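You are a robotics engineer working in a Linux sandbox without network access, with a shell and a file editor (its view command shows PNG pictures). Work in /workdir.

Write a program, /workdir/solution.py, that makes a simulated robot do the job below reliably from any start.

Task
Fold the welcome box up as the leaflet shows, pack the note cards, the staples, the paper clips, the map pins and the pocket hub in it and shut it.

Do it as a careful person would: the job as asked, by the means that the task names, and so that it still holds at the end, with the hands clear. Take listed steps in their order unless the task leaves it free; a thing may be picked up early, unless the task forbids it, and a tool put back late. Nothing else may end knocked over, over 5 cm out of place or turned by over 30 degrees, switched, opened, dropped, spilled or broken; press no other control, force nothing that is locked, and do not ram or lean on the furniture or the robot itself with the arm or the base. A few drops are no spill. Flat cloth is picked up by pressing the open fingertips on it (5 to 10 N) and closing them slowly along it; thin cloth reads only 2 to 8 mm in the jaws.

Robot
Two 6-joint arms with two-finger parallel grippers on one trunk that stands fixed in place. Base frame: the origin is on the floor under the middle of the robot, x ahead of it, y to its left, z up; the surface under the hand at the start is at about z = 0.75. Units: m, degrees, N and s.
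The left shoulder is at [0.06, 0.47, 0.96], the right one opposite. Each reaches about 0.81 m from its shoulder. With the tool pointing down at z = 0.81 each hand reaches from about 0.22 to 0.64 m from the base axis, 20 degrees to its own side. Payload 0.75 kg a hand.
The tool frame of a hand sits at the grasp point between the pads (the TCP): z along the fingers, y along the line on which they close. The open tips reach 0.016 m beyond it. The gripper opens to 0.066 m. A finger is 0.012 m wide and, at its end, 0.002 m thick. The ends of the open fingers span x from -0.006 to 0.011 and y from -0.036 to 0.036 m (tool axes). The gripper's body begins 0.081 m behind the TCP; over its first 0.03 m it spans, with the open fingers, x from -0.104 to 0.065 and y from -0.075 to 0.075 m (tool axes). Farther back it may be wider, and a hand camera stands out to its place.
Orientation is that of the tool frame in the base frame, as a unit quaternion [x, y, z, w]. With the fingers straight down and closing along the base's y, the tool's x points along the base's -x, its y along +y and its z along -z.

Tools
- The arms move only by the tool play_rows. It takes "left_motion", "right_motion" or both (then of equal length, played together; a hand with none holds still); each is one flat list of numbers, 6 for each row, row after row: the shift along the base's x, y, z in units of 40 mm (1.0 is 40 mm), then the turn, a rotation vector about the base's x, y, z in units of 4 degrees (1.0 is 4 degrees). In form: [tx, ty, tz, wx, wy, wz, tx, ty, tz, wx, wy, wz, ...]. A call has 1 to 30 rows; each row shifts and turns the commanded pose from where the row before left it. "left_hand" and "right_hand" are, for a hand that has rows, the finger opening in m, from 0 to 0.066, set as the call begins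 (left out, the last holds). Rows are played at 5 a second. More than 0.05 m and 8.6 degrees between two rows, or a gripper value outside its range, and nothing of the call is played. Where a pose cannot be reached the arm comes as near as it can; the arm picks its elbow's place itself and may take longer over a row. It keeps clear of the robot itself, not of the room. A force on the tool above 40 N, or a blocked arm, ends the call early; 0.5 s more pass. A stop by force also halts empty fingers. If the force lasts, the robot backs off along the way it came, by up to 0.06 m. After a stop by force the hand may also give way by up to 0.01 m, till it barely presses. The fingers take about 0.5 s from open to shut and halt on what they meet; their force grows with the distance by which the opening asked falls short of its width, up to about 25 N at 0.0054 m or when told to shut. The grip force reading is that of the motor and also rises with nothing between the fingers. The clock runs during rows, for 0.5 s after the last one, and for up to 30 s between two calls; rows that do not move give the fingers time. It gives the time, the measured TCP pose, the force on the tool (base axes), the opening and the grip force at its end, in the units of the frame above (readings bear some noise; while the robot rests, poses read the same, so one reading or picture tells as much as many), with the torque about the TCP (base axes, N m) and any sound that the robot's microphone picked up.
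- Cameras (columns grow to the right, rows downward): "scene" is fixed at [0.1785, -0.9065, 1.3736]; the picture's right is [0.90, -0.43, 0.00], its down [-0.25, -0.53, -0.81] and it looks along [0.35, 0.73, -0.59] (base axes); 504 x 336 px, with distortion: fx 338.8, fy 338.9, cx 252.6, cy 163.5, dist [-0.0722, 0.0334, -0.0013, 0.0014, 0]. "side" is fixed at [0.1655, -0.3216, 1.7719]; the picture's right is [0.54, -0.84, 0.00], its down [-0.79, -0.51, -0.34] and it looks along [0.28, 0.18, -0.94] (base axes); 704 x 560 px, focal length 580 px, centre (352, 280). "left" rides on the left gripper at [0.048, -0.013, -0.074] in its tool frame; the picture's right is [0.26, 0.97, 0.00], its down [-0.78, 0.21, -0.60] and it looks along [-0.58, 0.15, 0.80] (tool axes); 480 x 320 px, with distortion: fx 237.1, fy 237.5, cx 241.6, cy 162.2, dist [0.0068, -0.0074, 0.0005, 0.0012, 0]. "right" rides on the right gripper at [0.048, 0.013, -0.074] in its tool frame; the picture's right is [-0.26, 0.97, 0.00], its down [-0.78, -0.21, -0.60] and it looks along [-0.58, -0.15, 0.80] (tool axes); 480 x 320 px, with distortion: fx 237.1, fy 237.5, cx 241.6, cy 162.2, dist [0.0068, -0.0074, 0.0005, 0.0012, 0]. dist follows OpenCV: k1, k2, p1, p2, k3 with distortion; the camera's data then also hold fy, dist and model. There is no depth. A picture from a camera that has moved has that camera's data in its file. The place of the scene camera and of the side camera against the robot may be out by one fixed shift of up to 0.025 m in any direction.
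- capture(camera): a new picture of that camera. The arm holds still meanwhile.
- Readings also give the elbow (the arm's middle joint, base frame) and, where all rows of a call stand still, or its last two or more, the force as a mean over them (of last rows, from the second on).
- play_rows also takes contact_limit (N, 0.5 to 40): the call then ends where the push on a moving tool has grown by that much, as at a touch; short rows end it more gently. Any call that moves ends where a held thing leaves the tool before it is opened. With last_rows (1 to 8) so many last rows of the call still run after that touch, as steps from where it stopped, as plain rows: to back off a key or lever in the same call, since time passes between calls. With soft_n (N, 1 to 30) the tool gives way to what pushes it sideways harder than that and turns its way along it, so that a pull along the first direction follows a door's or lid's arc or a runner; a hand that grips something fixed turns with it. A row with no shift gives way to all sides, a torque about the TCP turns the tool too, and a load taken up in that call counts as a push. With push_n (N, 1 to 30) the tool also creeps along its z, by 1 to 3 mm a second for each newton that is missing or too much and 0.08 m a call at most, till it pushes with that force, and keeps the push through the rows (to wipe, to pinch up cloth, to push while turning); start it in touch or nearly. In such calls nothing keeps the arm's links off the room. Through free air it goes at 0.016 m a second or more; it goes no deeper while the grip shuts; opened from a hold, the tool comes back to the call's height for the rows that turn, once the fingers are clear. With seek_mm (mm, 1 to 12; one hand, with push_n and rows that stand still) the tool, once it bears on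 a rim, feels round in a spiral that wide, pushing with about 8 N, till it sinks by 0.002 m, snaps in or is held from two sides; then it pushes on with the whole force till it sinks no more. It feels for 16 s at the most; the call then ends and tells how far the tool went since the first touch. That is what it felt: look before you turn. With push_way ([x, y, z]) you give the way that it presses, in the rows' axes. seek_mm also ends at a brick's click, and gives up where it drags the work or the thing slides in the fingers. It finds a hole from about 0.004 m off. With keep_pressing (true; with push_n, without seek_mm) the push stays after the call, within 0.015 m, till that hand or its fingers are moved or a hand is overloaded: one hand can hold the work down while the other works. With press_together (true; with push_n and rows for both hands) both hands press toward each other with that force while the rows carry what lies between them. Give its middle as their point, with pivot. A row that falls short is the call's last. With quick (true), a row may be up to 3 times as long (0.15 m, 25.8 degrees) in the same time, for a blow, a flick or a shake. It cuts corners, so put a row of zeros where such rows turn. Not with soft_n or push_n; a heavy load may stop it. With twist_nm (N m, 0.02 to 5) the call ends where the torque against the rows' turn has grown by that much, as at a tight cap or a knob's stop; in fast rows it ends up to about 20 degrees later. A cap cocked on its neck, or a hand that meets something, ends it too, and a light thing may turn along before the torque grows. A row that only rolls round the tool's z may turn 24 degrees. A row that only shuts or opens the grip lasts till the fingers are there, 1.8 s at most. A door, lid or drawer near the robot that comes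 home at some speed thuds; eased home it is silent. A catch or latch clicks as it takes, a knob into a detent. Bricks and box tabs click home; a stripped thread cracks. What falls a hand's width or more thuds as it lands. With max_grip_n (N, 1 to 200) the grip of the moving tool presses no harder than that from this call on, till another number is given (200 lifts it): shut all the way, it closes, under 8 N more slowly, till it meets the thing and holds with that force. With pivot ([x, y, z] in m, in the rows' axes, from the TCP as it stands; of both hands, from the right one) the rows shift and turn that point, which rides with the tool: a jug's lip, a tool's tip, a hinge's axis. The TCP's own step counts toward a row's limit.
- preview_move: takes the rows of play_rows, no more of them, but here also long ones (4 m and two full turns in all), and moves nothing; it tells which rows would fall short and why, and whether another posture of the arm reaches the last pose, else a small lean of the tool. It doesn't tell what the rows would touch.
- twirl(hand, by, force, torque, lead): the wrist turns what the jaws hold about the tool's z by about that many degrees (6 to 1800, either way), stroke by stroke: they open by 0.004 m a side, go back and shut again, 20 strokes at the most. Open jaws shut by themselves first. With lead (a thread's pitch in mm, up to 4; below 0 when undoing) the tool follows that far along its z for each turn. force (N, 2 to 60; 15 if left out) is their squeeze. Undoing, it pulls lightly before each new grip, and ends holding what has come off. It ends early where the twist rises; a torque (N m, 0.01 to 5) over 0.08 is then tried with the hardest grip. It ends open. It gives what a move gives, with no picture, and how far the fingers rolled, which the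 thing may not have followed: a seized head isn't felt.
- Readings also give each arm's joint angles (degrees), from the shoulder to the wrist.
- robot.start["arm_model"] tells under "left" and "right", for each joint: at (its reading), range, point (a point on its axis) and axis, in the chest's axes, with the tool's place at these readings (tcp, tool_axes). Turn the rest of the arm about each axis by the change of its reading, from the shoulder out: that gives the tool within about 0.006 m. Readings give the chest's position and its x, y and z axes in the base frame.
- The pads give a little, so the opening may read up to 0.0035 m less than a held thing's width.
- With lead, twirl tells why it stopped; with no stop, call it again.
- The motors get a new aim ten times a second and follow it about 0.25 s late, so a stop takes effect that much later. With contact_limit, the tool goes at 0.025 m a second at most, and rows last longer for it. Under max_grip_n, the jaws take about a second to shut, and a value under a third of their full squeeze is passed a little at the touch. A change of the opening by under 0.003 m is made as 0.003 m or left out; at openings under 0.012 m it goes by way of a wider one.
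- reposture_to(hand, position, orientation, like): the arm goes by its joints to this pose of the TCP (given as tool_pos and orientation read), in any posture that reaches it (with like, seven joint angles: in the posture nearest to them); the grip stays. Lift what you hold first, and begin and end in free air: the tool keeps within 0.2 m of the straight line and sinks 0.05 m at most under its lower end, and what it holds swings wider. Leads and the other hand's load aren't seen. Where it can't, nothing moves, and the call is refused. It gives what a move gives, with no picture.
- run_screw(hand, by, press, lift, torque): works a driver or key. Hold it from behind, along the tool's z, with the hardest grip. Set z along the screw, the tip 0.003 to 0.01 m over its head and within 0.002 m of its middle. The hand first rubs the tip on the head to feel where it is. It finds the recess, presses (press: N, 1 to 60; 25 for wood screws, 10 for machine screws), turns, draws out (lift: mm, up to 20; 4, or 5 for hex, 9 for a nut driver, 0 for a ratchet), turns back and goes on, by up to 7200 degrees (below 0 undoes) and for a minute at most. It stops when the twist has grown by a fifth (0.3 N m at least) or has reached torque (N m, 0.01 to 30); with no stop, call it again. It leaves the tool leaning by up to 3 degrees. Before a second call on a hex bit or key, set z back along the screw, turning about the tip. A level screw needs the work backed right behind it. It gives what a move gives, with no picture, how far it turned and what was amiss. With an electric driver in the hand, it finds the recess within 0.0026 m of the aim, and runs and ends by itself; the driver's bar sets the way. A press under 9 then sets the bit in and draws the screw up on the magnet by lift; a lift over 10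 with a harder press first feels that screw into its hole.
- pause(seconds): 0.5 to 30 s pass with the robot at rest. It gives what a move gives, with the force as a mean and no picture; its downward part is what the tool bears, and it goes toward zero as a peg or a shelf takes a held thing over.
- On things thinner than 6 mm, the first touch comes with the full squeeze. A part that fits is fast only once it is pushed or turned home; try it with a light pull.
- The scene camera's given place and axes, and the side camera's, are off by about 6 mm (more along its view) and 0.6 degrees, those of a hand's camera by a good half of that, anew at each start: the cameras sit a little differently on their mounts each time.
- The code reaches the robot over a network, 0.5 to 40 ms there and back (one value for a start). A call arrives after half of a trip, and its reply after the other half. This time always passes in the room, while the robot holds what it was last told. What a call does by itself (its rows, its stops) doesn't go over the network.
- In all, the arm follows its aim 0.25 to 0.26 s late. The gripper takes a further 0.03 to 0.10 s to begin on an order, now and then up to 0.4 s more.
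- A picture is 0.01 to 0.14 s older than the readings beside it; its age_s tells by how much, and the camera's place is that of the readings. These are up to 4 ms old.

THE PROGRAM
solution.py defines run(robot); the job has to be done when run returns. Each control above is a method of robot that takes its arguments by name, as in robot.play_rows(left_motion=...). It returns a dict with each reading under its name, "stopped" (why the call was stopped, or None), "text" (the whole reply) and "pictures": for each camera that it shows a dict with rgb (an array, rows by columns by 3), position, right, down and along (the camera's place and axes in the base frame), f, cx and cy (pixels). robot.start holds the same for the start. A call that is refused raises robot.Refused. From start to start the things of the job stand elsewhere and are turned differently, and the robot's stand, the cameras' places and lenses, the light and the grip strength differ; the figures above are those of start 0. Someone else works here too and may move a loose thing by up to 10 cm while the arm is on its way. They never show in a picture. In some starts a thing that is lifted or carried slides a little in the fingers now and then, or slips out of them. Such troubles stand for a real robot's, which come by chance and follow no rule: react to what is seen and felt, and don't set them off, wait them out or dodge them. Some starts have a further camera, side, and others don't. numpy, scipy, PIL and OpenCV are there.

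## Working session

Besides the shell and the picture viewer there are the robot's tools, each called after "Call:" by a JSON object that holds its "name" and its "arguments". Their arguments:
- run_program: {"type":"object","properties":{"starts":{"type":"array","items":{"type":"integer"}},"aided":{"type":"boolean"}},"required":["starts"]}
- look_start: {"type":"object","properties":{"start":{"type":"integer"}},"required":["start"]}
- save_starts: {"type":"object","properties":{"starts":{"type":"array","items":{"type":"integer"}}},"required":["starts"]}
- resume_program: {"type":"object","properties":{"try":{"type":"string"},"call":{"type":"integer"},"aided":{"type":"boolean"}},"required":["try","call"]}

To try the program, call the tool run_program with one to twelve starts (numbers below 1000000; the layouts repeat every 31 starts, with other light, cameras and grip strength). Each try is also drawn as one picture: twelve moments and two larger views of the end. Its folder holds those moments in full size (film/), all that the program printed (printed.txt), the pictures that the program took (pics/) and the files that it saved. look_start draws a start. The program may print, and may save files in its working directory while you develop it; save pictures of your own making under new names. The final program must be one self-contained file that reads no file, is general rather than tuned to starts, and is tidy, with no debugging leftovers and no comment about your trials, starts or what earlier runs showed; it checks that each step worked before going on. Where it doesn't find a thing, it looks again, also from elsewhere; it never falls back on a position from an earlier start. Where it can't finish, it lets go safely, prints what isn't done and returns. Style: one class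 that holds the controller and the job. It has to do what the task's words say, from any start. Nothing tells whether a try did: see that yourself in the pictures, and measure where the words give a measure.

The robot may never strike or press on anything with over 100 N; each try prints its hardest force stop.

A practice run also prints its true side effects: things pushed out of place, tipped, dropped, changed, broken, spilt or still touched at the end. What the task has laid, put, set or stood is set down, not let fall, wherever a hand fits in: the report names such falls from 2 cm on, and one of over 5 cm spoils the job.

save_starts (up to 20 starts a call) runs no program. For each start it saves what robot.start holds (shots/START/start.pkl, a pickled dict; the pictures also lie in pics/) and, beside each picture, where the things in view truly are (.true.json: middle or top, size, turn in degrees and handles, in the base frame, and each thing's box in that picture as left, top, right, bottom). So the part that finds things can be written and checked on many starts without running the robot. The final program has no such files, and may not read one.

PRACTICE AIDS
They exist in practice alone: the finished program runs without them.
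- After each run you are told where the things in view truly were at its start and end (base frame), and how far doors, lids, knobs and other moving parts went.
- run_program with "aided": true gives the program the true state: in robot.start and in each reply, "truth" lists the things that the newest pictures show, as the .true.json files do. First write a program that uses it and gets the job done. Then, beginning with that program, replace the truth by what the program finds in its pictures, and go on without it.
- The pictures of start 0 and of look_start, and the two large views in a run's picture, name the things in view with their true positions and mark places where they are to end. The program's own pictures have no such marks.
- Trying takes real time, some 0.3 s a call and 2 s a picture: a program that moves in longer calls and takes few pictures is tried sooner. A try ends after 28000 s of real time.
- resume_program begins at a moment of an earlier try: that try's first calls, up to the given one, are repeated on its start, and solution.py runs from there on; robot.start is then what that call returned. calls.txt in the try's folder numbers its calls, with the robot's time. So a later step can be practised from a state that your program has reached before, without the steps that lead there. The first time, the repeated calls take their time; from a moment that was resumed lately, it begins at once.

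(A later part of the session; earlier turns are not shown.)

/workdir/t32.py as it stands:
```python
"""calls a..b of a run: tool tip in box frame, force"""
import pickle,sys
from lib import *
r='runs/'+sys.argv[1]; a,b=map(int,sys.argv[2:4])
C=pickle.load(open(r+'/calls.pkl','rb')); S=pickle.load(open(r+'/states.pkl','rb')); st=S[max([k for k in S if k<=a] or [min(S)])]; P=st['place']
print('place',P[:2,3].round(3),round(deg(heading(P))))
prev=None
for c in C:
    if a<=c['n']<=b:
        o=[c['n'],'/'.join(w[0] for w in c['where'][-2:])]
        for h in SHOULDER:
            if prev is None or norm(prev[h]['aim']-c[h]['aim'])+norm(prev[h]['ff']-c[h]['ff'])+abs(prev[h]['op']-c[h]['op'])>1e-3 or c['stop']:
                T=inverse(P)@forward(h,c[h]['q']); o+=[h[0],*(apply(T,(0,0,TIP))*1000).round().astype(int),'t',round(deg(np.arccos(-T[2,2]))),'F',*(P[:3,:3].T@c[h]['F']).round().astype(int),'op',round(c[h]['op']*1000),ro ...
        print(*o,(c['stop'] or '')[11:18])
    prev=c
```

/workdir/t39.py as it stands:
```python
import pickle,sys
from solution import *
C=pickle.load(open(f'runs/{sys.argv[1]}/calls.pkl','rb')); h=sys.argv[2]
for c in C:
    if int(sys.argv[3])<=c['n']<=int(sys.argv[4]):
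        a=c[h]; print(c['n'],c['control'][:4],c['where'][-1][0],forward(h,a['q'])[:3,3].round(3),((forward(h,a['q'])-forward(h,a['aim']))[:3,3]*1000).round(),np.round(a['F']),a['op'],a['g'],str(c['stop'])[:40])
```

View /workdir/v/b.png

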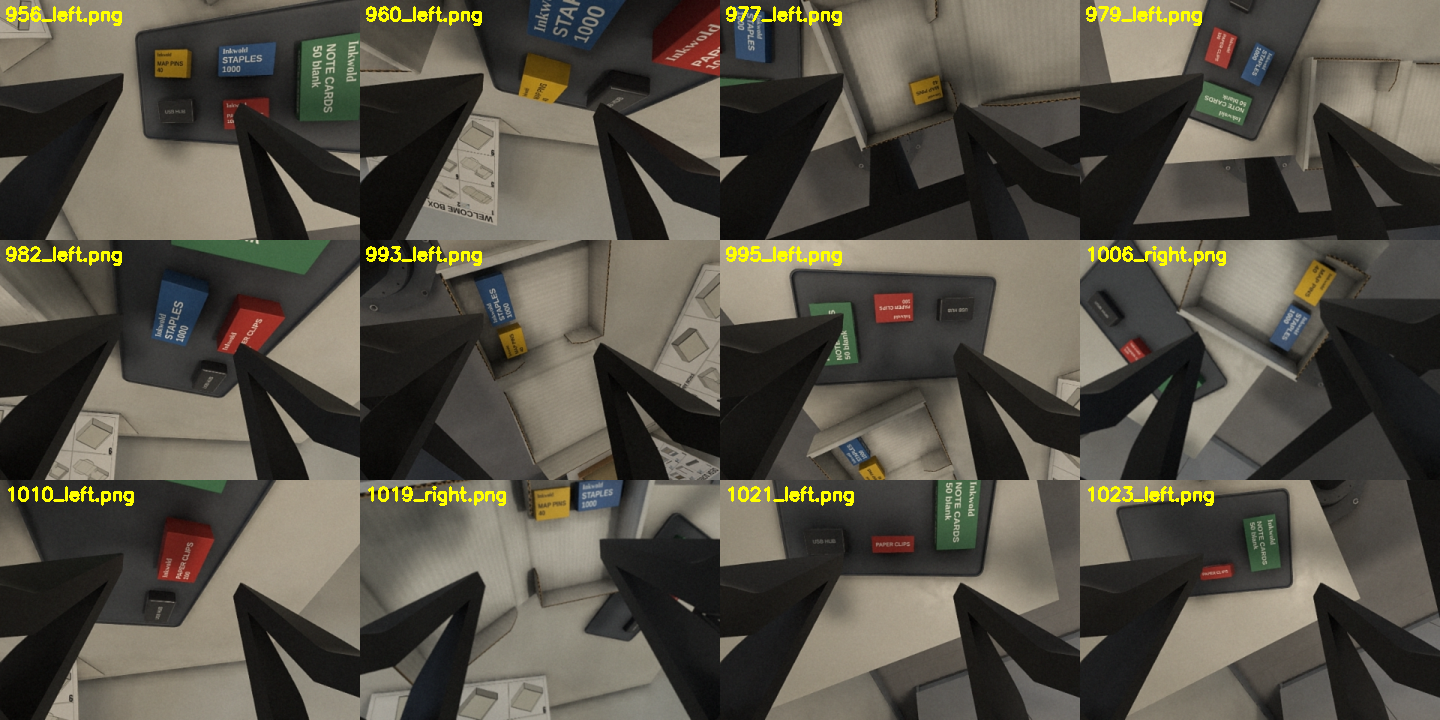

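```bash
cd /workdir && cat p/x.py && ./mk
```

```text
STATE=None
def job(d): d.work(); d.cap('scene'); d.last={}; d.p('END',d.tr(),'clicks',d.clicks)
```

Call:
{"name": "run_program", "arguments": {"starts": [330,331,310,312,315,316,317,318,340], "aided": true}}

```text
start 330: the program ran to its end; ended at 2353 s after 1142 calls; force stops 1, the hardest at 79 N; side effects: none; picture: runs/133_start330/film.png
truly, at the start (base frame, m): welcome box middle [0.481, -0.191, 0.751], turned 179.0 degrees; note cards middle [0.42, 0.151, 0.763], turned 70.0 degrees; welcome box inside top [0.481, -0.193, 0.753], turned 179.0 degrees; staples middle [0.489, 0.092, 0.762], turned 155.0 degrees; paper clips middle [0.512, 0.154, 0.764], turned 160.0 degrees; map pins middle [0.577, 0.051, 0.764], turned 153.0 degrees; pocket hub middle [0.601, 0.115, 0.762], turned 159.0 degrees; welcome box right side middle [0.356, -0.188, 0.751], turned to 0.0 degrees (shut 90.0, open 0.0); welcome box right front ear middle [0.359, -0.081, 0.751], turned to -0.0 degrees (shut 90.0, open 0.0); welcome box right back ear middle [0.354, -0.293, 0.751], turned to 0.0 degrees (shut 90.0, open 0.0); welcome box front wall middle [0.484, -0.085, 0.751], turned to -0.0 degrees (shut 90.0, open 0.0); welcome box wall top middle [0.485, -0.058, 0.751], turned to -0.0 degrees (shut 90.0, open 0.0); welcome box inner wall middle [0.485, -0.031, 0.751], turned to -0.0 degrees (shut 90.0, open 0.0); welcome box back wall middle [0.479, -0.297, 0.751], turned to -0.0 degrees (shut 90.0, open 0.0); welcome box right lid wing middle [0.361, -0.398, 0.751], turned to 0.0 degrees (shut 90.0, open 0.0); goods tray middle [0.51, 0.113, 0.754], turned 67.0 degrees
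truly, at the end (base frame, m): welcome box middle [0.384, -0.07, 0.751], turned -177.0 degrees; note cards middle [0.381, -0.08, 0.762], turned 93.0 degrees; welcome box inside top [0.384, -0.072, 0.753], turned -177.0 degrees; staples middle [0.325, -0.054, 0.761], turned 92.0 degrees; paper clips middle [0.435, -0.042, 0.772], turned 92.0 degrees; map pins middle [0.331, -0.114, 0.763], turned 93.0 degrees; pocket hub middle [0.444, -0.111, 0.761], turned 93.0 degrees; welcome box right back ear middle [0.314, -0.152, 0.775], turned to 90.7 degrees (shut 90.0, open 0.0); welcome box back wall middle [0.388, -0.153, 0.776], turned to 87.4 degrees (shut 90.0, open 0.0); welcome box left back ear middle [0.462, -0.144, 0.775], turned to 90.5 degrees (shut 90.0, open 0.0); welcome box lid middle [0.384, -0.077, 0.8], turned to 92.1 degrees (shut 90.0, open 0.0); welcome box right lid wing middle [0.289, -0.079, 0.782], turned to 96.3 degrees (shut 90.0, open 0.0); welcome box right side middle [0.283, -0.076, 0.776], turned to 91.6 degrees (shut 90.0, open 0.0); goods tray middle [0.512, 0.118, 0.754], turned 69.0 degrees; welcome box left lid wing middle [0.479, -0.069, 0.782], turned to 96.5 degrees (shut 90.0, open 0.0); welcome box left side middle [0.484, -0.065, 0.776], turned to 91.2 degrees (shut 90.0, open 0.0)
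truly, parts that move: welcome box right side turns from 90 (shut) to 0 (open) degrees: 0 at the start, 0 to 150.9 on the way, 91.6 at the end; welcome box right front ear turns from 90 (shut) to 0 (open) degrees: -0 at the start, -45.4 to 147.8 on the way, 89.6 at the end; welcome box right back ear turns from 90 (shut) to 0 (open) degrees: 0 at the start, -45.4 to 154.2 on the way, 90.7 at the end; welcome box front wall turns from 90 (shut) to 0 (open) degrees: -0 at the start, -4.9 to 90.9 on the way, 89.4 at the end; welcome box wall top turns from 90 (shut) to 0 (open) degrees: -0 at the start, -0.1 to 98.8 on the way, 89.8 at the end; welcome box inner wall turns from 90 (shut) to 0 (open) degrees: -0 at the start, -0.8 to 109.5 on the way, 89.3 at the end; welcome box back wall turns from 90 (shut) to 0 (open) degrees: -0 at the start, -1.2 to 90.6 on the way, 87.4 at the end; welcome box right lid wing turns from 90 (shut) to 0 (open) degrees: 0 at the start, 0 to 162.9 on the way, 96.3 at the end

start 331: the program ran to its end; ended at 2172 s after 1085 calls; force stops 0; side effects: none; picture: runs/133_start331/film.png
truly, at the start (base frame, m): welcome box middle [0.474, -0.243, 0.751], turned -166.0 degrees; note cards middle [0.385, 0.15, 0.763], turned 96.0 degrees; welcome box inside top [0.474, -0.244, 0.753], turned -166.0 degrees; staples middle [0.472, 0.127, 0.762], turned -179.0 degrees; paper clips middle [0.467, 0.192, 0.764], turned -174.0 degrees; map pins middle [0.57, 0.128, 0.764], turned 179.0 degrees; pocket hub middle [0.564, 0.195, 0.762], turned -175.0 degrees; welcome box right front ear middle [0.326, -0.168, 0.751], turned to -0.0 degrees (shut 90.0, open 0.0); welcome box wall top middle [0.442, -0.113,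 0.751], turned to -0.0 degrees (shut 90.0, open 0.0); welcome box front wall middle [0.449, -0.14, 0.751], turned to -0.0 degrees (shut 90.0, open 0.0); welcome box inner wall middle [0.436, -0.087, 0.751], turned to -0.0 degrees (shut 90.0, open 0.0); welcome box right side middle [0.352, -0.273, 0.751], turned to 0.0 degrees (shut 90.0, open 0.0); goods tray middle [0.483, 0.155, 0.754], turned 93.0 degrees; welcome box right back ear middle [0.377, -0.375, 0.751], turned to 0.0 degrees (shut 90.0, open 0.0); welcome box left front ear middle [0.57, -0.109, 0.751], turned to -0.0 degrees (shut 90.0, open 0.0); welcome box back wall middle [0.499, -0.346, 0.751], turned to -0.0 degrees (shut 90.0, open 0.0)
truly, at the end (base frame, m): welcome box middle [0.351, -0.042, 0.751], turned -173.0 degrees; note cards middle [0.35, -0.048, 0.762], turned 98.0 degrees; welcome box inside top [0.352, -0.044, 0.753], turned -173.0 degrees; staples middle [0.294, -0.022, 0.761], turned 95.0 degrees; paper clips middle [0.403, -0.011, 0.763], turned -79.0 degrees; map pins middle [0.302, -0.087, 0.763], turned 96.0 degrees; pocket hub middle [0.409, -0.07, 0.761], turned 96.0 degrees; welcome box right back ear middle [0.288, -0.129, 0.775], turned to 90.3 degrees (shut 90.0, open 0.0); welcome box back wall middle [0.362, -0.124, 0.776], turned to 87.4 degrees (shut 90.0, open 0.0); goods tray middle [0.483, 0.155, 0.754], turned 93.0 degrees; welcome box left back ear middle [0.434, -0.111, 0.775], turned to 89.8 degrees (shut 90.0, open 0.0); welcome box lid middle [0.352, -0.049, 0.8], turned to 92.1 degrees (shut 90.0, open 0.0); welcome box right lid wing middle [0.257, -0.058, 0.782], turned to 95.0 degrees (shut 90.0, open 0.0); welcome box wall top middle [0.342, 0.036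, 0.8], turned to 89.9 degrees (shut 90.0, open 0.0); welcome box right side middle [0.251, -0.054, 0.776], turned to 91.6 degrees (shut 90.0, open 0.0); welcome box front wall middle [0.341, 0.039, 0.776], turned to 89.4 degrees (shut 90.0, open 0.0)
truly, parts that move: welcome box right front ear turns from 90 (shut) to 0 (open) degrees: -0 at the start, -66.8 to 148.1 on the way, 89.6 at the end; welcome box wall top turns from 90 (shut) to 0 (open) degrees: -0 at the start, -0 to 99 on the way, 89.9 at the end; welcome box front wall turns from 90 (shut) to 0 (open) degrees: -0 at the start, -2.9 to 90.7 on the way, 89.4 at the end; welcome box inner wall turns from 90 (shut) to 0 (open) degrees: -0 at the start, -0.6 to 110.6 on the way, 89.3 at the end; welcome box right side turns from 90 (shut) to 0 (open) degrees: 0 at the start, 0 to 157.1 on the way, 91.6 at the end; welcome box right back ear turns from 90 (shut) to 0 (open) degrees: 0 at the start, -66.7 to 154.5 on the way, 90.3 at the end; welcome box left front ear turns from 90 (shut) to 0 (open) degrees: -0 at the start, -52.6 to 146.6 on the way, 89.6 at the end; welcome box back wall turns from 90 (shut) to 0 (open) degrees: -0 at the start, -1 to 90.6 on the way, 87.4 at the end

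start 310: the program ran to its end; ended at 1972 s after 951 calls; force stops 0; side effects: none; picture: runs/133_start310/film.png
truly, at the start (base frame, m): welcome box middle [0.347, -0.19, 0.751], turned 152.0 degrees; note cards middle [0.362, 0.132, 0.763], turned 91.0 degrees; welcome box inside top [0.346, -0.191, 0.753], turned 152.0 degrees; staples middle [0.447, 0.101, 0.762], turned 176.0 degrees; paper clips middle [0.447, 0.167, 0.764], turned -179.0 degrees; map pins middle [0.544, 0.094, 0.764], turned 174.0 degrees; pocket hub middle [0.544, 0.162, 0.762], turned -180.0 degrees; welcome box front wall middle [0.396, -0.096, 0.751], turned to -0.0 degrees (shut 90.0, open 0.0); welcome box wall top middle [0.409, -0.072, 0.751], turned to -0.0 degrees (shut 90.0, open 0.0); welcome box right front ear middle [0.286, -0.036, 0.751], turned to -0.0 degrees (shut 90.0, open 0.0); welcome box right side middle [0.236, -0.131, 0.751], turned to 0.0 degrees (shut 90.0, open 0.0); welcome box inner wall middle [0.422, -0.048, 0.751], turned to -0.0 degrees (shut 90.0, open 0.0); welcome box back wall middle [0.297, -0.283, 0.751], turned to -0.0 degrees (shut 90.0, open 0.0); welcome box left front ear middle [0.508, -0.154, 0.751], turned to -0.0 degrees (shut 90.0, open 0.0); welcome box left side middle [0.458, -0.249, 0.751], turned to 0.0 degrees (shut 90.0, open 0.0); welcome box right back ear middle [0.187, -0.224, 0.751], turned to 0.0 degrees (shut 90.0, open 0.0)
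truly, at the end (base frame, m): welcome box middle [0.321, -0.075, 0.751], turned -178.0 degrees; note cards middle [0.316, -0.086, 0.762], turned 91.0 degrees; staples middle [0.262, -0.054, 0.761], turned 91.0 degrees; paper clips middle [0.372, -0.044, 0.763], turned 92.0 degrees; map pins middle [0.268, -0.118, 0.763], turned 94.0 degrees; pocket hub middle [0.374, -0.112, 0.761], turned 92.0 degrees; welcome box back wall middle [0.324, -0.157, 0.776], turned to 87.3 degrees (shut 90.0, open 0.0); welcome box left back ear middle [0.398, -0.15, 0.775], turned to 90.5 degrees (shut 90.0, open 0.0); welcome box lid middle [0.321, -0.082, 0.802], turned to 90.7 degrees (shut 90.0, open 0.0); goods tray middle [0.46, 0.129, 0.754], turned 88.0 degrees; box leaflet middle [0.717, -0.398, 0.883], turned -94.0 degrees; welcome box right lid wing middle [0.227, -0.081, 0.784], turned to 98.0 degrees (shut 90.0, open 0.0); welcome box left lid wing middle [0.416, -0.075, 0.784], turned to 96.3 degrees (shut 90.0, open 0.0); welcome box right side middle [0.22, -0.078, 0.776], turned to 91.6 degrees (shut 90.0, open 0.0); welcome box left side middle [0.422, -0.071, 0.776], turned to 91.6 degrees (shut 90.0, open 0.0)
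truly, parts that move: welcome box front wall turns from 90 (shut) to 0 (open) degrees: -0 at the start, -3 to 90.7 on the way, 89.4 at the end; welcome box wall top turns from 90 (shut) to 0 (open) degrees: -0 at the start, -0.1 to 98.4 on the way, 92.2 at the end; welcome box right front ear turns from 90 (shut) to 0 (open) degrees: -0 at the start, -57.9 to 147.3 on the way, 89.6 at the end; welcome box right side turns from 90 (shut) to 0 (open) degrees: 0 at the start, 0 to 154.4 on the way, 91.6 at the end; welcome box inner wall turns from 90 (shut) to 0 (open) degrees: -0 at the start, -0.9 to 110 on the way, 87 at the end; welcome box back wall turns from 90 (shut) to 0 (open) degrees: -0 at the start, -1.1 to 90.6 on the way, 87.3 at the end; welcome box left front ear turns from 90 (shut) to 0 (open) degrees: -0 at the start, -45.5 to 147.6 on the way, 89.6 at the end; welcome box left side turns from 90 (shut) to 0 (open) degrees: 0 at the start, 0 to 150.9 on the way, 91.6 at the end

start 312: the program ran to its end; ended at 1948 s after 921 calls; force stops 0; side effects: none; picture: runs/133_start312/film.png
truly, at the start (base frame, m): welcome box middle [0.461, -0.253, 0.751], turned 168.0 degrees; note cards middle [0.412, 0.079, 0.763], turned 119.0 degrees; welcome box inside top [0.461, -0.254, 0.753], turned 168.0 degrees; staples middle [0.502, 0.091, 0.762], turned -156.0 degrees; paper clips middle [0.472, 0.15, 0.764], turned -151.0 degrees; map pins middle [0.591, 0.129, 0.764], turned -158.0 degrees; pocket hub middle [0.56, 0.19, 0.762], turned -152.0 degrees; welcome box right front ear middle [0.361, -0.121, 0.751], turned to -0.0 degrees (shut 90.0, open 0.0); welcome box right side middle [0.338, -0.226, 0.751], turned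 to 0.0 degrees (shut 90.0, open 0.0); welcome box front wall middle [0.484, -0.149, 0.751], turned to -0.0 degrees (shut 90.0, open 0.0); welcome box wall top middle [0.489, -0.122, 0.751], turned to -0.0 degrees (shut 90.0, open 0.0); welcome box inner wall middle [0.495, -0.096, 0.751], turned to -0.0 degrees (shut 90.0, open 0.0); welcome box right back ear middle [0.316, -0.328, 0.751], turned to 0.0 degrees (shut 90.0, open 0.0); welcome box back wall middle [0.438, -0.356, 0.751], turned to -0.0 degrees (shut 90.0, open 0.0); welcome box left front ear middle [0.607, -0.174, 0.751], turned to -0.0 degrees (shut 90.0, open 0.0); welcome box right lid wing middle [0.303, -0.432, 0.751], turned to 0.0 degrees (shut 90.0, open 0.0)
truly, at the end (base frame, m): welcome box middle [0.35, -0.108, 0.751], turned -174.0 degrees; note cards middle [0.347, -0.123, 0.762], turned 95.0 degrees; welcome box inside top [0.35, -0.11, 0.753], turned -174.0 degrees; staples middle [0.29, -0.082, 0.761], turned 94.0 degrees; paper clips middle [0.401, -0.079, 0.763], turned -86.0 degrees; map pins middle [0.296, -0.141, 0.763], turned 97.0 degrees; pocket hub middle [0.407, -0.146, 0.761], turned 95.0 degrees; welcome box back wall middle [0.358, -0.19, 0.776], turned to 87.5 degrees (shut 90.0, open 0.0); welcome box right back ear middle [0.284, -0.193, 0.775], turned to 91.0 degrees (shut 90.0, open 0.0); welcome box left back ear middle [0.431, -0.179, 0.775], turned to 90.7 degrees (shut 90.0, open 0.0); welcome box lid middle [0.351, -0.115, 0.799], turned to 93.1 degrees (shut 90.0, open 0.0); welcome box right lid wing middle [0.256, -0.121, 0.78], turned to 98.1 degrees (shut 90.0, open 0.0); welcome box right side middle [0.25, -0.118, 0.776], turned to 91.6 degrees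 (shut 90.0, open 0.0); welcome box left lid wing middle [0.444, -0.103, 0.78], turned to 97.7 degrees (shut 90.0, open 0.0); welcome box left side middle [0.451, -0.098, 0.776], turned to 90.8 degrees (shut 90.0, open 0.0); goods tray middle [0.499, 0.126, 0.754], turned 114.0 degrees
truly, parts that move: welcome box right front ear turns from 90 (shut) to 0 (open) degrees: -0 at the start, -70.5 to 147.6 on the way, 89.6 at the end; welcome box right side turns from 90 (shut) to 0 (open) degrees: 0 at the start, 0 to 157.9 on the way, 91.6 at the end; welcome box front wall turns from 90 (shut) to 0 (open) degrees: -0 at the start, -2.9 to 90.9 on the way, 89.4 at the end; welcome box wall top turns from 90 (shut) to 0 (open) degrees: -0 at the start, -0.1 to 98.8 on the way, 94.3 at the end; welcome box inner wall turns from 90 (shut) to 0 (open) degrees: -0 at the start, -1.1 to 109 on the way, 84.9 at the end; welcome box right back ear turns from 90 (shut) to 0 (open) degrees: 0 at the start, -70.4 to 154.1 on the way, 91 at the end; welcome box back wall turns from 90 (shut) to 0 (open) degrees: -0 at the start, -0.6 to 90.6 on the way, 87.5 at the end; welcome box left front ear turns from 90 (shut) to 0 (open) degrees: -0 at the start, -49.9 to 147.6 on the way, 89.6 at the end

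start 315: the program ran to its end; ended at 1997 s after 983 calls; force stops 0; side effects: none; picture: runs/133_start315/film.png
truly, at the start (base frame, m): welcome box middle [0.359, -0.212, 0.751], turned 160.0 degrees; note cards middle [0.52, 0.068, 0.763], turned -124.0 degrees; welcome box inside top [0.359, -0.213, 0.753], turned 160.0 degrees; staples middle [0.468, 0.143, 0.762], turned -39.0 degrees; paper clips middle [0.43, 0.089, 0.764], turned -34.0 degrees; map pins middle [0.394, 0.205, 0.764], turned -41.0 degrees; pocket hub middle [0.354, 0.15, 0.762], turned -35.0 degrees; goods tray middle [0.442, 0.128, 0.754], turned -127.0 degrees; welcome box right side middle [0.241, -0.168, 0.751], turned to 0.0 degrees (shut 90.0, open 0.0); welcome box right front ear middle [0.278, -0.068, 0.751], turned to -0.0 degrees (shut 90.0, open 0.0); welcome box front wall middle [0.396, -0.112, 0.751], turned to -0.0 degrees (shut 90.0, open 0.0); welcome box wall top middle [0.405, -0.087, 0.751], turned to -0.0 degrees (shut 90.0, open 0.0); welcome box right back ear middle [0.205, -0.267, 0.751], turned to 0.0 degrees (shut 90.0, open 0.0); welcome box inner wall middle [0.414, -0.061, 0.751], turned to -0.0 degrees (shut 90.0, open 0.0); welcome box back wall middle [0.323, -0.311, 0.751], turned to -0.0 degrees (shut 90.0, open 0.0); welcome box left side middle [0.477, -0.255, 0.751], turned to 0.0 degrees (shut 90.0, open 0.0)
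truly, at the end (base frame, m): welcome box middle [0.325, -0.064, 0.751], turned 178.0 degrees; note cards middle [0.322, -0.072, 0.762], turned -93.0 degrees; welcome box inside top [0.325, -0.065, 0.753], turned 178.0 degrees; staples middle [0.269, -0.038, 0.761], turned -93.0 degrees; paper clips middle [0.381, -0.04, 0.763], turned -92.0 degrees; map pins middle [0.268, -0.103, 0.763], turned -91.0 degrees; pocket hub middle [0.378, -0.103, 0.761], turned 88.0 degrees; welcome box back wall middle [0.323, -0.146, 0.776], turned to 87.6 degrees (shut 90.0, open 0.0); welcome box left back ear middle [0.397, -0.144, 0.775], turned to 89.5 degrees (shut 90.0, open 0.0); welcome box right back ear middle [0.249, -0.14, 0.775], turned to 89.5 degrees (shut 90.0, open 0.0); goods tray middle [0.444, 0.131, 0.754], turned -127.0 degrees; welcome box lid middle [0.325, -0.071, 0.796], turned to 94.8 degrees (shut 90.0, open 0.0); box leaflet middle [0.694, -0.293, 0.883], turned -88.0 degrees; welcome box left lid wing middle [0.42, -0.071, 0.778], turned to 95.6 degrees (shut 90.0, open 0.0); welcome box right lid wing middle [0.23, -0.066, 0.778], turned to 96.4 degrees (shut 90.0, open 0.0); welcome box left side middle [0.426, -0.067, 0.776], turned to 91.6 degrees (shut 90.0, open 0.0)
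truly, parts that move: welcome box right side turns from 90 (shut) to 0 (open) degrees: 0 at the start, 0 to 155.7 on the way, 91.4 at the end; welcome box right front ear turns from 90 (shut) to 0 (open) degrees: -0 at the start, -63.7 to 146.6 on the way, 89.6 at the end; welcome box front wall turns from 90 (shut) to 0 (open) degrees: -0 at the start, -3.7 to 90.8 on the way, 89.4 at the end; welcome box wall top turns from 90 (shut) to 0 (open) degrees: -0 at the start, -0.1 to 98.8 on the way, 93.7 at the end; welcome box right back ear turns from 90 (shut) to 0 (open) degrees: 0 at the start, -63.7 to 153.8 on the way, 89.5 at the end; welcome box inner wall turns from 90 (shut) to 0 (open) degrees: -0 at the start, -1 to 109.8 on the way, 85.4 at the end; welcome box back wall turns from 90 (shut) to 0 (open) degrees: -0 at the start, -0.9 to 90.6 on the way, 87.6 at the end; welcome box left side turns from 90 (shut) to 0 (open) degrees: 0 at the start, 0 to 156.7 on the way, 91.6 at the end

start 316: the program ran to its end; ended at 2034 s after 1001 calls; force stops 0; side effects: none; picture: runs/133_start316/film.png
truly, at the start (base frame, m): welcome box middle [0.338, -0.095, 0.751], turned -176.0 degrees; note cards middle [0.398, 0.166, 0.763], turned 179.0 degrees; welcome box inside top [0.338, -0.097, 0.753], turned -176.0 degrees; staples middle [0.432, 0.25, 0.762], turned -96.0 degrees; paper clips middle [0.366, 0.252, 0.764], turned -91.0 degrees; map pins middle [0.444, 0.346, 0.764], turned -98.0 degrees; pocket hub middle [0.376, 0.349, 0.762], turned -92.0 degrees; welcome box front wall middle [0.331, 0.01, 0.751], turned to -0.0 degrees (shut 90.0, open 0.0); welcome box wall top middle [0.329, 0.037, 0.751], turned to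 -0.0 degrees (shut 90.0, open 0.0); welcome box right front ear middle [0.206, 0.003, 0.751], turned to -0.0 degrees (shut 90.0, open 0.0); welcome box inner wall middle [0.327, 0.064, 0.751], turned to -0.0 degrees (shut 90.0, open 0.0); welcome box right side middle [0.213, -0.104, 0.751], turned to 0.0 degrees (shut 90.0, open 0.0); welcome box left front ear middle [0.456, 0.02, 0.751], turned to -0.0 degrees (shut 90.0, open 0.0); welcome box back wall middle [0.346, -0.201, 0.751], turned to -0.0 degrees (shut 90.0, open 0.0); welcome box left side middle [0.464, -0.087, 0.751], turned to 0.0 degrees (shut 90.0, open 0.0); welcome box right back ear middle [0.221, -0.209, 0.751], turned to 0.0 degrees (shut 90.0, open 0.0)
truly, at the end (base frame, m): welcome box middle [0.383, -0.001, 0.751], turned -171.0 degrees; note cards middle [0.378, -0.01, 0.762], turned -83.0 degrees; welcome box inside top [0.383, -0.003, 0.753], turned -171.0 degrees; staples middle [0.318, 0.016, 0.761], turned -86.0 degrees; paper clips middle [0.439, 0.032, 0.763], turned -79.0 degrees; map pins middle [0.335, -0.052, 0.763], turned -79.0 degrees; pocket hub middle [0.442, -0.031, 0.761], turned -83.0 degrees; goods tray middle [0.409, 0.26, 0.754], turned 176.0 degrees; welcome box right back ear middle [0.322, -0.089, 0.775], turned to 90.6 degrees (shut 90.0, open 0.0); welcome box wall top middle [0.371, 0.077, 0.799], turned to 91.6 degrees (shut 90.0, open 0.0); welcome box back wall middle [0.396, -0.083, 0.776], turned to 87.4 degrees (shut 90.0, open 0.0); welcome box front wall middle [0.37, 0.08, 0.776], turned to 89.4 degrees (shut 90.0, open 0.0); welcome box inner wall middle [0.371, 0.073, 0.776], turned to 87.6 degrees (shut 90.0, open 0.0); welcome box lid flap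 middle [0.372, 0.068, 0.782], turned to 87.6 degrees (shut 90.0, open 0.0); welcome box left front ear middle [0.442, 0.088, 0.776], turned to 89.6 degrees (shut 90.0, open 0.0); welcome box right front ear middle [0.3, 0.065, 0.775], turned to 89.6 degrees (shut 90.0, open 0.0)
truly, parts that move: welcome box front wall turns from 90 (shut) to 0 (open) degrees: -0 at the start, -2.3 to 90.8 on the way, 89.4 at the end; welcome box wall top turns from 90 (shut) to 0 (open) degrees: -0 at the start, -0 to 98.7 on the way, 91.6 at the end; welcome box right front ear turns from 90 (shut) to 0 (open) degrees: -0 at the start, -50.9 to 147.1 on the way, 89.6 at the end; welcome box inner wall turns from 90 (shut) to 0 (open) degrees: -0 at the start, -0 to 109 on the way, 87.6 at the end; welcome box right side turns from 90 (shut) to 0 (open) degrees: 0 at the start, 0 to 152.3 on the way, 91.6 at the end; welcome box left front ear turns from 90 (shut) to 0 (open) degrees: -0 at the start, -70.4 to 148.6 on the way, 89.6 at the end; welcome box back wall turns from 90 (shut) to 0 (open) degrees: -0 at the start, -1.1 to 90.6 on the way, 87.4 at the end; welcome box left side turns from 90 (shut) to 0 (open) degrees: 0 at the start, 0 to 157.8 on the way, 89.7 at the end

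start 317: the program ran to its end; ended at 1936 s after 942 calls; force stops 0; side effects: none; picture: runs/133_start317/film.png
truly, at the start (base frame, m): welcome box middle [0.452, -0.203, 0.751], turned 160.0 degrees; note cards middle [0.547, 0.265, 0.763], turned -26.0 degrees; welcome box inside top [0.452, -0.205, 0.753], turned 160.0 degrees; staples middle [0.481, 0.203, 0.762], turned 59.0 degrees; paper clips middle [0.539, 0.173, 0.764], turned 64.0 degrees; map pins middle [0.43, 0.121, 0.764], turned 57.0 degrees; pocket hub middle [0.49, 0.089, 0.762], turned 63.0 degrees; welcome box right side middle [0.334, -0.16, 0.751], turned to 0.0 degrees (shut 90.0, open 0.0); goods tray middle [0.499, 0.179, 0.754], turned -29.0 degrees; welcome box right front ear middle [0.372, -0.059, 0.751], turned to -0.0 degrees (shut 90.0, open 0.0); welcome box right back ear middle [0.298, -0.259, 0.751], turned to 0.0 degrees (shut 90.0, open 0.0); welcome box front wall middle [0.489, -0.104, 0.751], turned to -0.0 degrees (shut 90.0, open 0.0); welcome box wall top middle [0.498, -0.078, 0.751], turned to -0.0 degrees (shut 90.0, open 0.0); welcome box back wall middle [0.416, -0.303, 0.751], turned to -0.0 degrees (shut 90.0, open 0.0); welcome box inner wall middle [0.508, -0.053, 0.751], turned to -0.0 degrees (shut 90.0, open 0.0); welcome box right lid wing middle [0.271, -0.36, 0.751], turned to 0.0 degrees (shut 90.0, open 0.0)
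truly, at the end (base frame, m): welcome box middle [0.353, -0.037, 0.751], turned 169.0 degrees; note cards middle [0.35, -0.047, 0.762], turned -101.0 degrees; welcome box inside top [0.353, -0.039, 0.753], turned 169.0 degrees; staples middle [0.305, -0.003, 0.761], turned 78.0 degrees; paper clips middle [0.411, -0.022, 0.763], turned 77.0 degrees; map pins middle [0.293, -0.068, 0.763], turned 80.0 degrees; pocket hub middle [0.403, -0.086, 0.761], turned 80.0 degrees; goods tray middle [0.5, 0.18, 0.754], turned -29.0 degrees; welcome box back wall middle [0.337, -0.118, 0.776], turned to 87.6 degrees (shut 90.0, open 0.0); welcome box left back ear middle [0.411, -0.128, 0.775], turned to 90.0 degrees (shut 90.0, open 0.0); welcome box right back ear middle [0.266, -0.1, 0.775], turned to 90.2 degrees (shut 90.0, open 0.0); box leaflet middle [0.708, -0.349, 0.883], turned -106.0 degrees; welcome box right front ear middle [0.298, 0.053, 0.775], turned to 89.6 degrees (shut 90.0, open 0.0); welcome box wall top middle [0.369, 0.04, 0.799], turned to 93.4 degrees (shut 90.0, open 0.0); welcome box lid middle [0.352, -0.044, 0.797], turned to 94.5 degrees (shut 90.0, open 0.0); welcome box front wall middle [0.369, 0.043, 0.776], turned to 89.4 degrees (shut 90.0, open 0.0)
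truly, parts that move: welcome box right side turns from 90 (shut) to 0 (open) degrees: 0 at the start, 0 to 152.7 on the way, 91.6 at the end; welcome box right front ear turns from 90 (shut) to 0 (open) degrees: -0 at the start, -52.6 to 148 on the way, 89.6 at the end; welcome box right back ear turns from 90 (shut) to 0 (open) degrees: 0 at the start, -52.6 to 153.9 on the way, 90.2 at the end; welcome box front wall turns from 90 (shut) to 0 (open) degrees: -0 at the start, -3.6 to 90.7 on the way, 89.4 at the end; welcome box wall top turns from 90 (shut) to 0 (open) degrees: -0 at the start, -0.1 to 98.6 on the way, 93.4 at the end; welcome box back wall turns from 90 (shut) to 0 (open) degrees: -0 at the start, -1 to 90.6 on the way, 87.6 at the end; welcome box inner wall turns from 90 (shut) to 0 (open) degrees: -0 at the start, -0 to 110 on the way, 85.7 at the end; welcome box right lid wing turns from 90 (shut) to 0 (open) degrees: 0 at the start, 0 to 162.5 on the way, 96.7 at the end

start 318: the program ran to its end; ended at 2159 s after 993 calls; force stops 0; side effects: none; picture: runs/133_start318/film.png
truly, at the start (base frame, m): welcome box middle [0.523, -0.32, 0.751], turned 163.0 degrees; note cards middle [0.388, 0.188, 0.763], turned -4.0 degrees; welcome box inside top [0.522, -0.321, 0.753], turned 163.0 degrees; staples middle [0.35, 0.106, 0.762], turned 81.0 degrees; paper clips middle [0.415, 0.101, 0.764], turned 86.0 degrees; map pins middle [0.334, 0.01, 0.764], turned 79.0 degrees; pocket hub middle [0.402, 0.004, 0.762], turned 85.0 degrees; welcome box right side middle [0.403, -0.282, 0.751], turned to 0.0 degrees (shut 90.0, open 0.0); welcome box right front ear middle [0.435, -0.18, 0.751], turned to -0.0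 degrees (shut 90.0, open 0.0); welcome box right back ear middle [0.372, -0.383, 0.751], turned to 0.0 degrees (shut 90.0, open 0.0); welcome box front wall middle [0.554, -0.219, 0.751], turned to -0.0 degrees (shut 90.0, open 0.0); welcome box wall top middle [0.562, -0.192, 0.751], turned to -0.0 degrees (shut 90.0, open 0.0); welcome box inner wall middle [0.57, -0.167, 0.751], turned to -0.0 degrees (shut 90.0, open 0.0); welcome box back wall middle [0.491, -0.421, 0.751], turned to -0.0 degrees (shut 90.0, open 0.0); goods tray middle [0.376, 0.091, 0.754], turned -7.0 degrees; welcome box right lid wing middle [0.35, -0.485, 0.751], turned to 0.0 degrees (shut 90.0, open 0.0)
truly, at the end (base frame, m): welcome box middle [0.376, -0.202, 0.751], turned -17.0 degrees; note cards middle [0.382, -0.198, 0.762], turned 69.0 degrees; welcome box inside top [0.377, -0.201, 0.753], turned -17.0 degrees; staples middle [0.416, -0.252, 0.761], turned 70.0 degrees; paper clips middle [0.317, -0.21, 0.763], turned -108.0 degrees; map pins middle [0.442, -0.189, 0.763], turned -111.0 degrees; pocket hub middle [0.337, -0.146, 0.761], turned -106.0 degrees; welcome box wall top middle [0.354, -0.277, 0.8], turned to 90.1 degrees (shut 90.0, open 0.0); welcome box front wall middle [0.353, -0.281, 0.776], turned to 89.4 degrees (shut 90.0, open 0.0); welcome box inner wall middle [0.355, -0.274, 0.776], turned to 89.0 degrees (shut 90.0, open 0.0); welcome box lid flap middle [0.356, -0.27, 0.779], turned to 86.9 degrees (shut 90.0, open 0.0); welcome box right front ear middle [0.422, -0.298, 0.775], turned to 89.6 degrees (shut 90.0, open 0.0); welcome box left front ear middle [0.285, -0.257, 0.775], turned to 89.6 degrees (shut 90.0, open 0.0); welcome box lid middle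 [0.378, -0.195, 0.799], turned to 92.7 degrees (shut 90.0, open 0.0); welcome box right lid wing middle [0.468, -0.225, 0.781], turned to 98.4 degrees (shut 90.0, open 0.0); welcome box right side middle [0.473, -0.231, 0.776], turned to 91.6 degrees (shut 90.0, open 0.0)
truly, parts that move: welcome box right side turns from 90 (shut) to 0 (open) degrees: 0 at the start, 0 to 158 on the way, 91.6 at the end; welcome box right front ear turns from 90 (shut) to 0 (open) degrees: -0 at the start, -71 to 146.9 on the way, 89.6 at the end; welcome box right back ear turns from 90 (shut) to 0 (open) degrees: 0 at the start, -70.9 to 153.9 on the way, 89.5 at the end; welcome box front wall turns from 90 (shut) to 0 (open) degrees: -0 at the start, -2.1 to 90.6 on the way, 89.4 at the end; welcome box wall top turns from 90 (shut) to 0 (open) degrees: -0 at the start, -0.1 to 98.3 on the way, 90.1 at the end; welcome box inner wall turns from 90 (shut) to 0 (open) degrees: -0 at the start, -0.6 to 109.9 on the way, 89 at the end; welcome box back wall turns from 90 (shut) to 0 (open) degrees: -0 at the start, -1.1 to 90.6 on the way, 87.4 at the end; welcome box right lid wing turns from 90 (shut) to 0 (open) degrees: 0 at the start, 0 to 165.7 on the way, 98.4 at the end

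start 340: the program ran to its end; ended at 2008 s after 977 calls; force stops 0; side effects: none; picture: runs/133_start340/film.png
truly, at the start (base frame, m): welcome box middle [0.332, -0.072, 0.751], turned 180.0 degrees; note cards middle [0.534, 0.36, 0.763], turned -50.0 degrees; welcome box inside top [0.332, -0.074, 0.753], turned 180.0 degrees; staples middle [0.448, 0.331, 0.762], turned 35.0 degrees; paper clips middle [0.49, 0.279, 0.764], turned 40.0 degrees; map pins middle [0.368, 0.275, 0.764], turned 33.0 degrees; pocket hub middle [0.411, 0.222, 0.762], turned 39.0 degrees; welcome box front wall middle [0.332, 0.034, 0.751], turned to -0.0 degrees (shut 90.0, open 0.0); welcome box wall top middle [0.332, 0.061, 0.751], turned to -0.0 degrees (shut 90.0, open 0.0); welcome box inner wall middle [0.332, 0.088, 0.751], turned to -0.0 degrees (shut 90.0, open 0.0); welcome box left front ear middle [0.458, 0.035, 0.751], turned to -0.0 degrees (shut 90.0, open 0.0); welcome box left side middle [0.458, -0.072, 0.751], turned to 0.0 degrees (shut 90.0, open 0.0); welcome box right front ear middle [0.206, 0.035, 0.751], turned to -0.0 degrees (shut 90.0, open 0.0); welcome box right side middle [0.206, -0.072, 0.751], turned to 0.0 degrees (shut 90.0, open 0.0); welcome box back wall middle [0.332, -0.178, 0.751], turned to -0.0 degrees (shut 90.0, open 0.0); welcome box left back ear middle [0.457, -0.177, 0.751], turned to 0.0 degrees (shut 90.0, open 0.0)
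truly, at the end (base frame, m): welcome box middle [0.374, -0.011, 0.751], turned -171.0 degrees; note cards middle [0.369, -0.024, 0.762], turned -81.0 degrees; welcome box inside top [0.374, -0.013, 0.753], turned -171.0 degrees; staples middle [0.313, 0.005, 0.761], turned -83.0 degrees; paper clips middle [0.427, 0.024, 0.763], turned -76.0 degrees; map pins middle [0.323, -0.061, 0.763], turned 100.0 degrees; pocket hub middle [0.431, -0.039, 0.761], turned 99.0 degrees; goods tray middle [0.456, 0.301, 0.754], turned -53.0 degrees; welcome box right back ear middle [0.313, -0.1, 0.775], turned to 89.9 degrees (shut 90.0, open 0.0); welcome box back wall middle [0.387, -0.093, 0.776], turned to 87.3 degrees (shut 90.0, open 0.0); welcome box wall top middle [0.361, 0.067, 0.799], turned to 93.6 degrees (shut 90.0, open 0.0); welcome box front wall middle [0.36, 0.07, 0.776], turned to 89.4 degrees (shut 90.0, open 0.0); welcome box left front ear middle [0.432, 0.078, 0.775], turned to 89.6 degrees (shut 90.0, open 0.0); welcome box lid flap middle [0.362, 0.058, 0.785], turned to 88.5 degrees (shut 90.0, open 0.0); welcome box inner wall middle [0.362, 0.063, 0.776], turned to 85.5 degrees (shut 90.0, open 0.0); welcome box left back ear middle [0.459, -0.076, 0.775], turned to 89.8 degrees (shut 90.0, open 0.0)
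truly, parts that move: welcome box front wall turns from 90 (shut) to 0 (open) degrees: -0 at the start, -2.7 to 90.7 on the way, 89.4 at the end; welcome box wall top turns from 90 (shut) to 0 (open) degrees: -0 at the start, -0.1 to 98.5 on the way, 93.6 at the end; welcome box inner wall turns from 90 (shut) to 0 (open) degrees: -0 at the start, -1.1 to 108.7 on the way, 85.5 at the end; welcome box left front ear turns from 90 (shut) to 0 (open) degrees: -0 at the start, -42.6 to 147 on the way, 89.6 at the end; welcome box left side turns from 90 (shut) to 0 (open) degrees: 0 at the start, 0 to 150.1 on the way, 90.7 at the end; welcome box right front ear turns from 90 (shut) to 0 (open) degrees: -0 at the start, -68.5 to 147.7 on the way, 89.6 at the end; welcome box right side turns from 90 (shut) to 0 (open) degrees: 0 at the start, 0 to 157.2 on the way, 91 at the end; welcome box back wall turns from 90 (shut) to 0 (open) degrees: -0 at the start, -1 to 90.6 on the way, 87.3 at the end
```

```bash
cd /workdir && cp v/clean131.py solution.py; for d in runs/133_*; do echo "== $d"; grep "TROUBLE\|STOP\|gave\|NOT DONE\|EXC\|END\|NOTE" $d/out.txt | grep -v click | cut -c1-150 | tail -12; done
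```

```text
== runs/133_start310
362 gave
449 gave
451 gave
678 gave
781 TROUBLE the map pins slipped pack/pack/carry
== runs/133_start312
127 gave
133 gave
191 gave
239 gave
459 gave
512 gave
683 gave
== runs/133_start315
136 gave
141 gave
142 gave
258 gave
261 gave
392 gave
491 gave
493 gave
496 gave
676 gave
== runs/133_start316
154 gave
157 gave
299 gave
303 gave
450 gave
540 gave
541 gave
543 gave
545 gave
618 gave
699 gave
809 gave
== runs/133_start317
241 gave
243 gave
386 gave
474 gave
670 gave
717 gave
== runs/133_start318
156 gave
161 gave
262 gave
419 gave
529 gave
532 gave
739 gave
== runs/133_start330
146 gave
151 gave
152 gave
287 gave
429 STOP row 12 (right hand):  79 N 
563 gave
616 gave
760 gave
862 gave
1010 TROUBLE the paper clips slipped pack/pack/carry
1037 TROUBLE the paper clips can't be found pack/pack/seek
== runs/133_start331
168 gave
457 gave
549 gave
605 gave
741 gave
853 gave
951 TROUBLE the staples slipped pack/pack/carry
== runs/133_start340
284 gave
290 gave
511 gave
686 gave
789 gave
861 TROUBLE the staples slipped pack/pack/carry
```

```bash
cd /workdir; awk '$1>395 && $1<470' runs/133_start330/out.txt | cut -c1-140 | head; python3 t32.py 133_start330 422 434 | cut -c1-200; echo; grep -A14 "MARK packing the staples" runs/133_start330/out.txt | cut -c1-120; python3 t39.py 133_start330 left 1003 1011 | cut -c1-200
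```

```text
396 look r vague 100 0.85 err 0.2 -0.7 0.3 rfe+14 ls-3 @ 0.397 -0.263 179 
398 look l  70 0.82 err 0.5 -1.4 0.3 ls-3 @ 0.397 -0.263 179 
419 look r  68 0.82 err -0.7 -0.4 0.2 ls-3 @ 0.397 -0.263 179  rfe=87
429 STOP row 12 (right hand):  79 N 
437 face r vague 47 0.77 err -0.3 -0.8 0.3 wt+8 @ 0.372 -0.27 172  wt=1
439 look l  69 0.78 err 1.1 1.7 0.5 @ 0.372 -0.27 172 
449 look r  52 0.79 err -0.4 0.7 0.3 @ 0.389 -0.301 172 
place [ 0.389 -0.266] 179
422 stroke/travel r -1 -155 27 t 4 F 1 1 1 op 66 0 | 
423 fold/stroke r 1 -156 7 t 4 F 0 -1 1 op 66 0 | 
424 fold/stroke r 1 -150 3 t 4 F -5 -5 -3 op 66 0 | 
425 stroke/press r 0 -150 3 t 4 F 1 0 9 op 66 0 | 
426 stroke/press r 1 -150 2 t 3 F 1 2 23 op 65 0 | 
427 fold/stroke r 1 -153 2 t 1 F -3 -4 22 op 59 8 | 
428 stroke/await_jaws 
429 stroke/roll l 66 -690 208 t 10 F 0 0 0 op 20 0 | r 7 -149 6 t 6 F 0 1 5 op 58 0 | row 12 
430 fold/stroke l 66 -690 208 t 10 F 0 0 0 op 20 0 | r 6 -149 6 t 6 F 2 0 4 op 58 0 | 
431 fold/stroke r 4 -151 6 t 6 F 7 4 11 op 66 0 | 
432 fold/stroke r 4 -151 5 t 4 F 6 5 12 op 66 0 | 
433 fold/stroke r 3 -151 5 t 3 F 6 5 12 op 66 0 | 
434 fold/stroke r 3 -151 3 t 1 F 5 6 12 op 66 0 | 

MARK packing the staples 990 t 2080.4
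992 spot pc 0.78 -2.3 1.4 0.3 
shift to [ 0.371 -0.07 ] 185
1002 look r  36 0.66 err -0.2 0.3 0.6 rs-3 rfe-4 lfe-4 @ 0.384 -0.072 183 
1002 look r  37 0.68 err -0.2 0.3 0.6 rs-3 rfe-4 lfe-4 @ 0.384 -0.072 183 
carry left -9 [18.  9.]
1006 spot pc 0.74 -2.3 1.4 0.3 
1010 TROUBLE the paper clips slipped pack/pack/carry
1015 look r UNSURE 42 0.80 err -0.3 0.3 -0.2 l+5 lfe-4 @ 0.384 -0.072 183 
1017 look r  47 0.67 err 0.5 -1.6 0.2 lfe-4 @ 0.384 -0.072 183 
1017 look r  47 0.65 err 0.9 -1.1 0.1 lfe-4 @ 0.384 -0.072 183 
1019 spot pc 0.52 False 
1021 spot pc 0.45 False 
1023 spot pc 0.46 False 
1025 spot pc 0.00 False 
1003 play travel [0.326 0.424 0.975] [-1.  0. -0.] [ 3. -1.  0.] 0.0659 0.1 None
1004 play travel [0.465 0.152 0.839] [-1. -2. -1.] [-2.  3.  0.] 0.0659 0.2 None
1005 play travel [0.467 0.151 0.839] [-0. -3.  1.] [-1.  1. -0.] 0.0659 0.0 None
1006 capt snap [0.467 0.151 0.839] [-0. -3.  1.] [-1.  1. -0.] 0.0659 0.0 None
1007 play carry [0.507 0.156 0.801] [ 1.  3. -0.] [-4.  2.  0.] 0.044 0.0 None
1008 play carry [0.503 0.151 0.779] [-2. -2.  2.] [0. 0. 0.] 0.044 0.2 None
1009 play carry [0.503 0.153 0.776] [-2.  0. -1.] [-0.  0.  1.] 0.0207 7.8 None
1010 play await_jaws [0.503 0.153 0.776] [-2.  0. -1.] [-2.  1.  2.] 0.0207 8.3 None
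1011 play back_off [0.503 0.153 0.776] [-2.  0. -1.] [-0.  1.  0.] 0.0326 0.0 None
```

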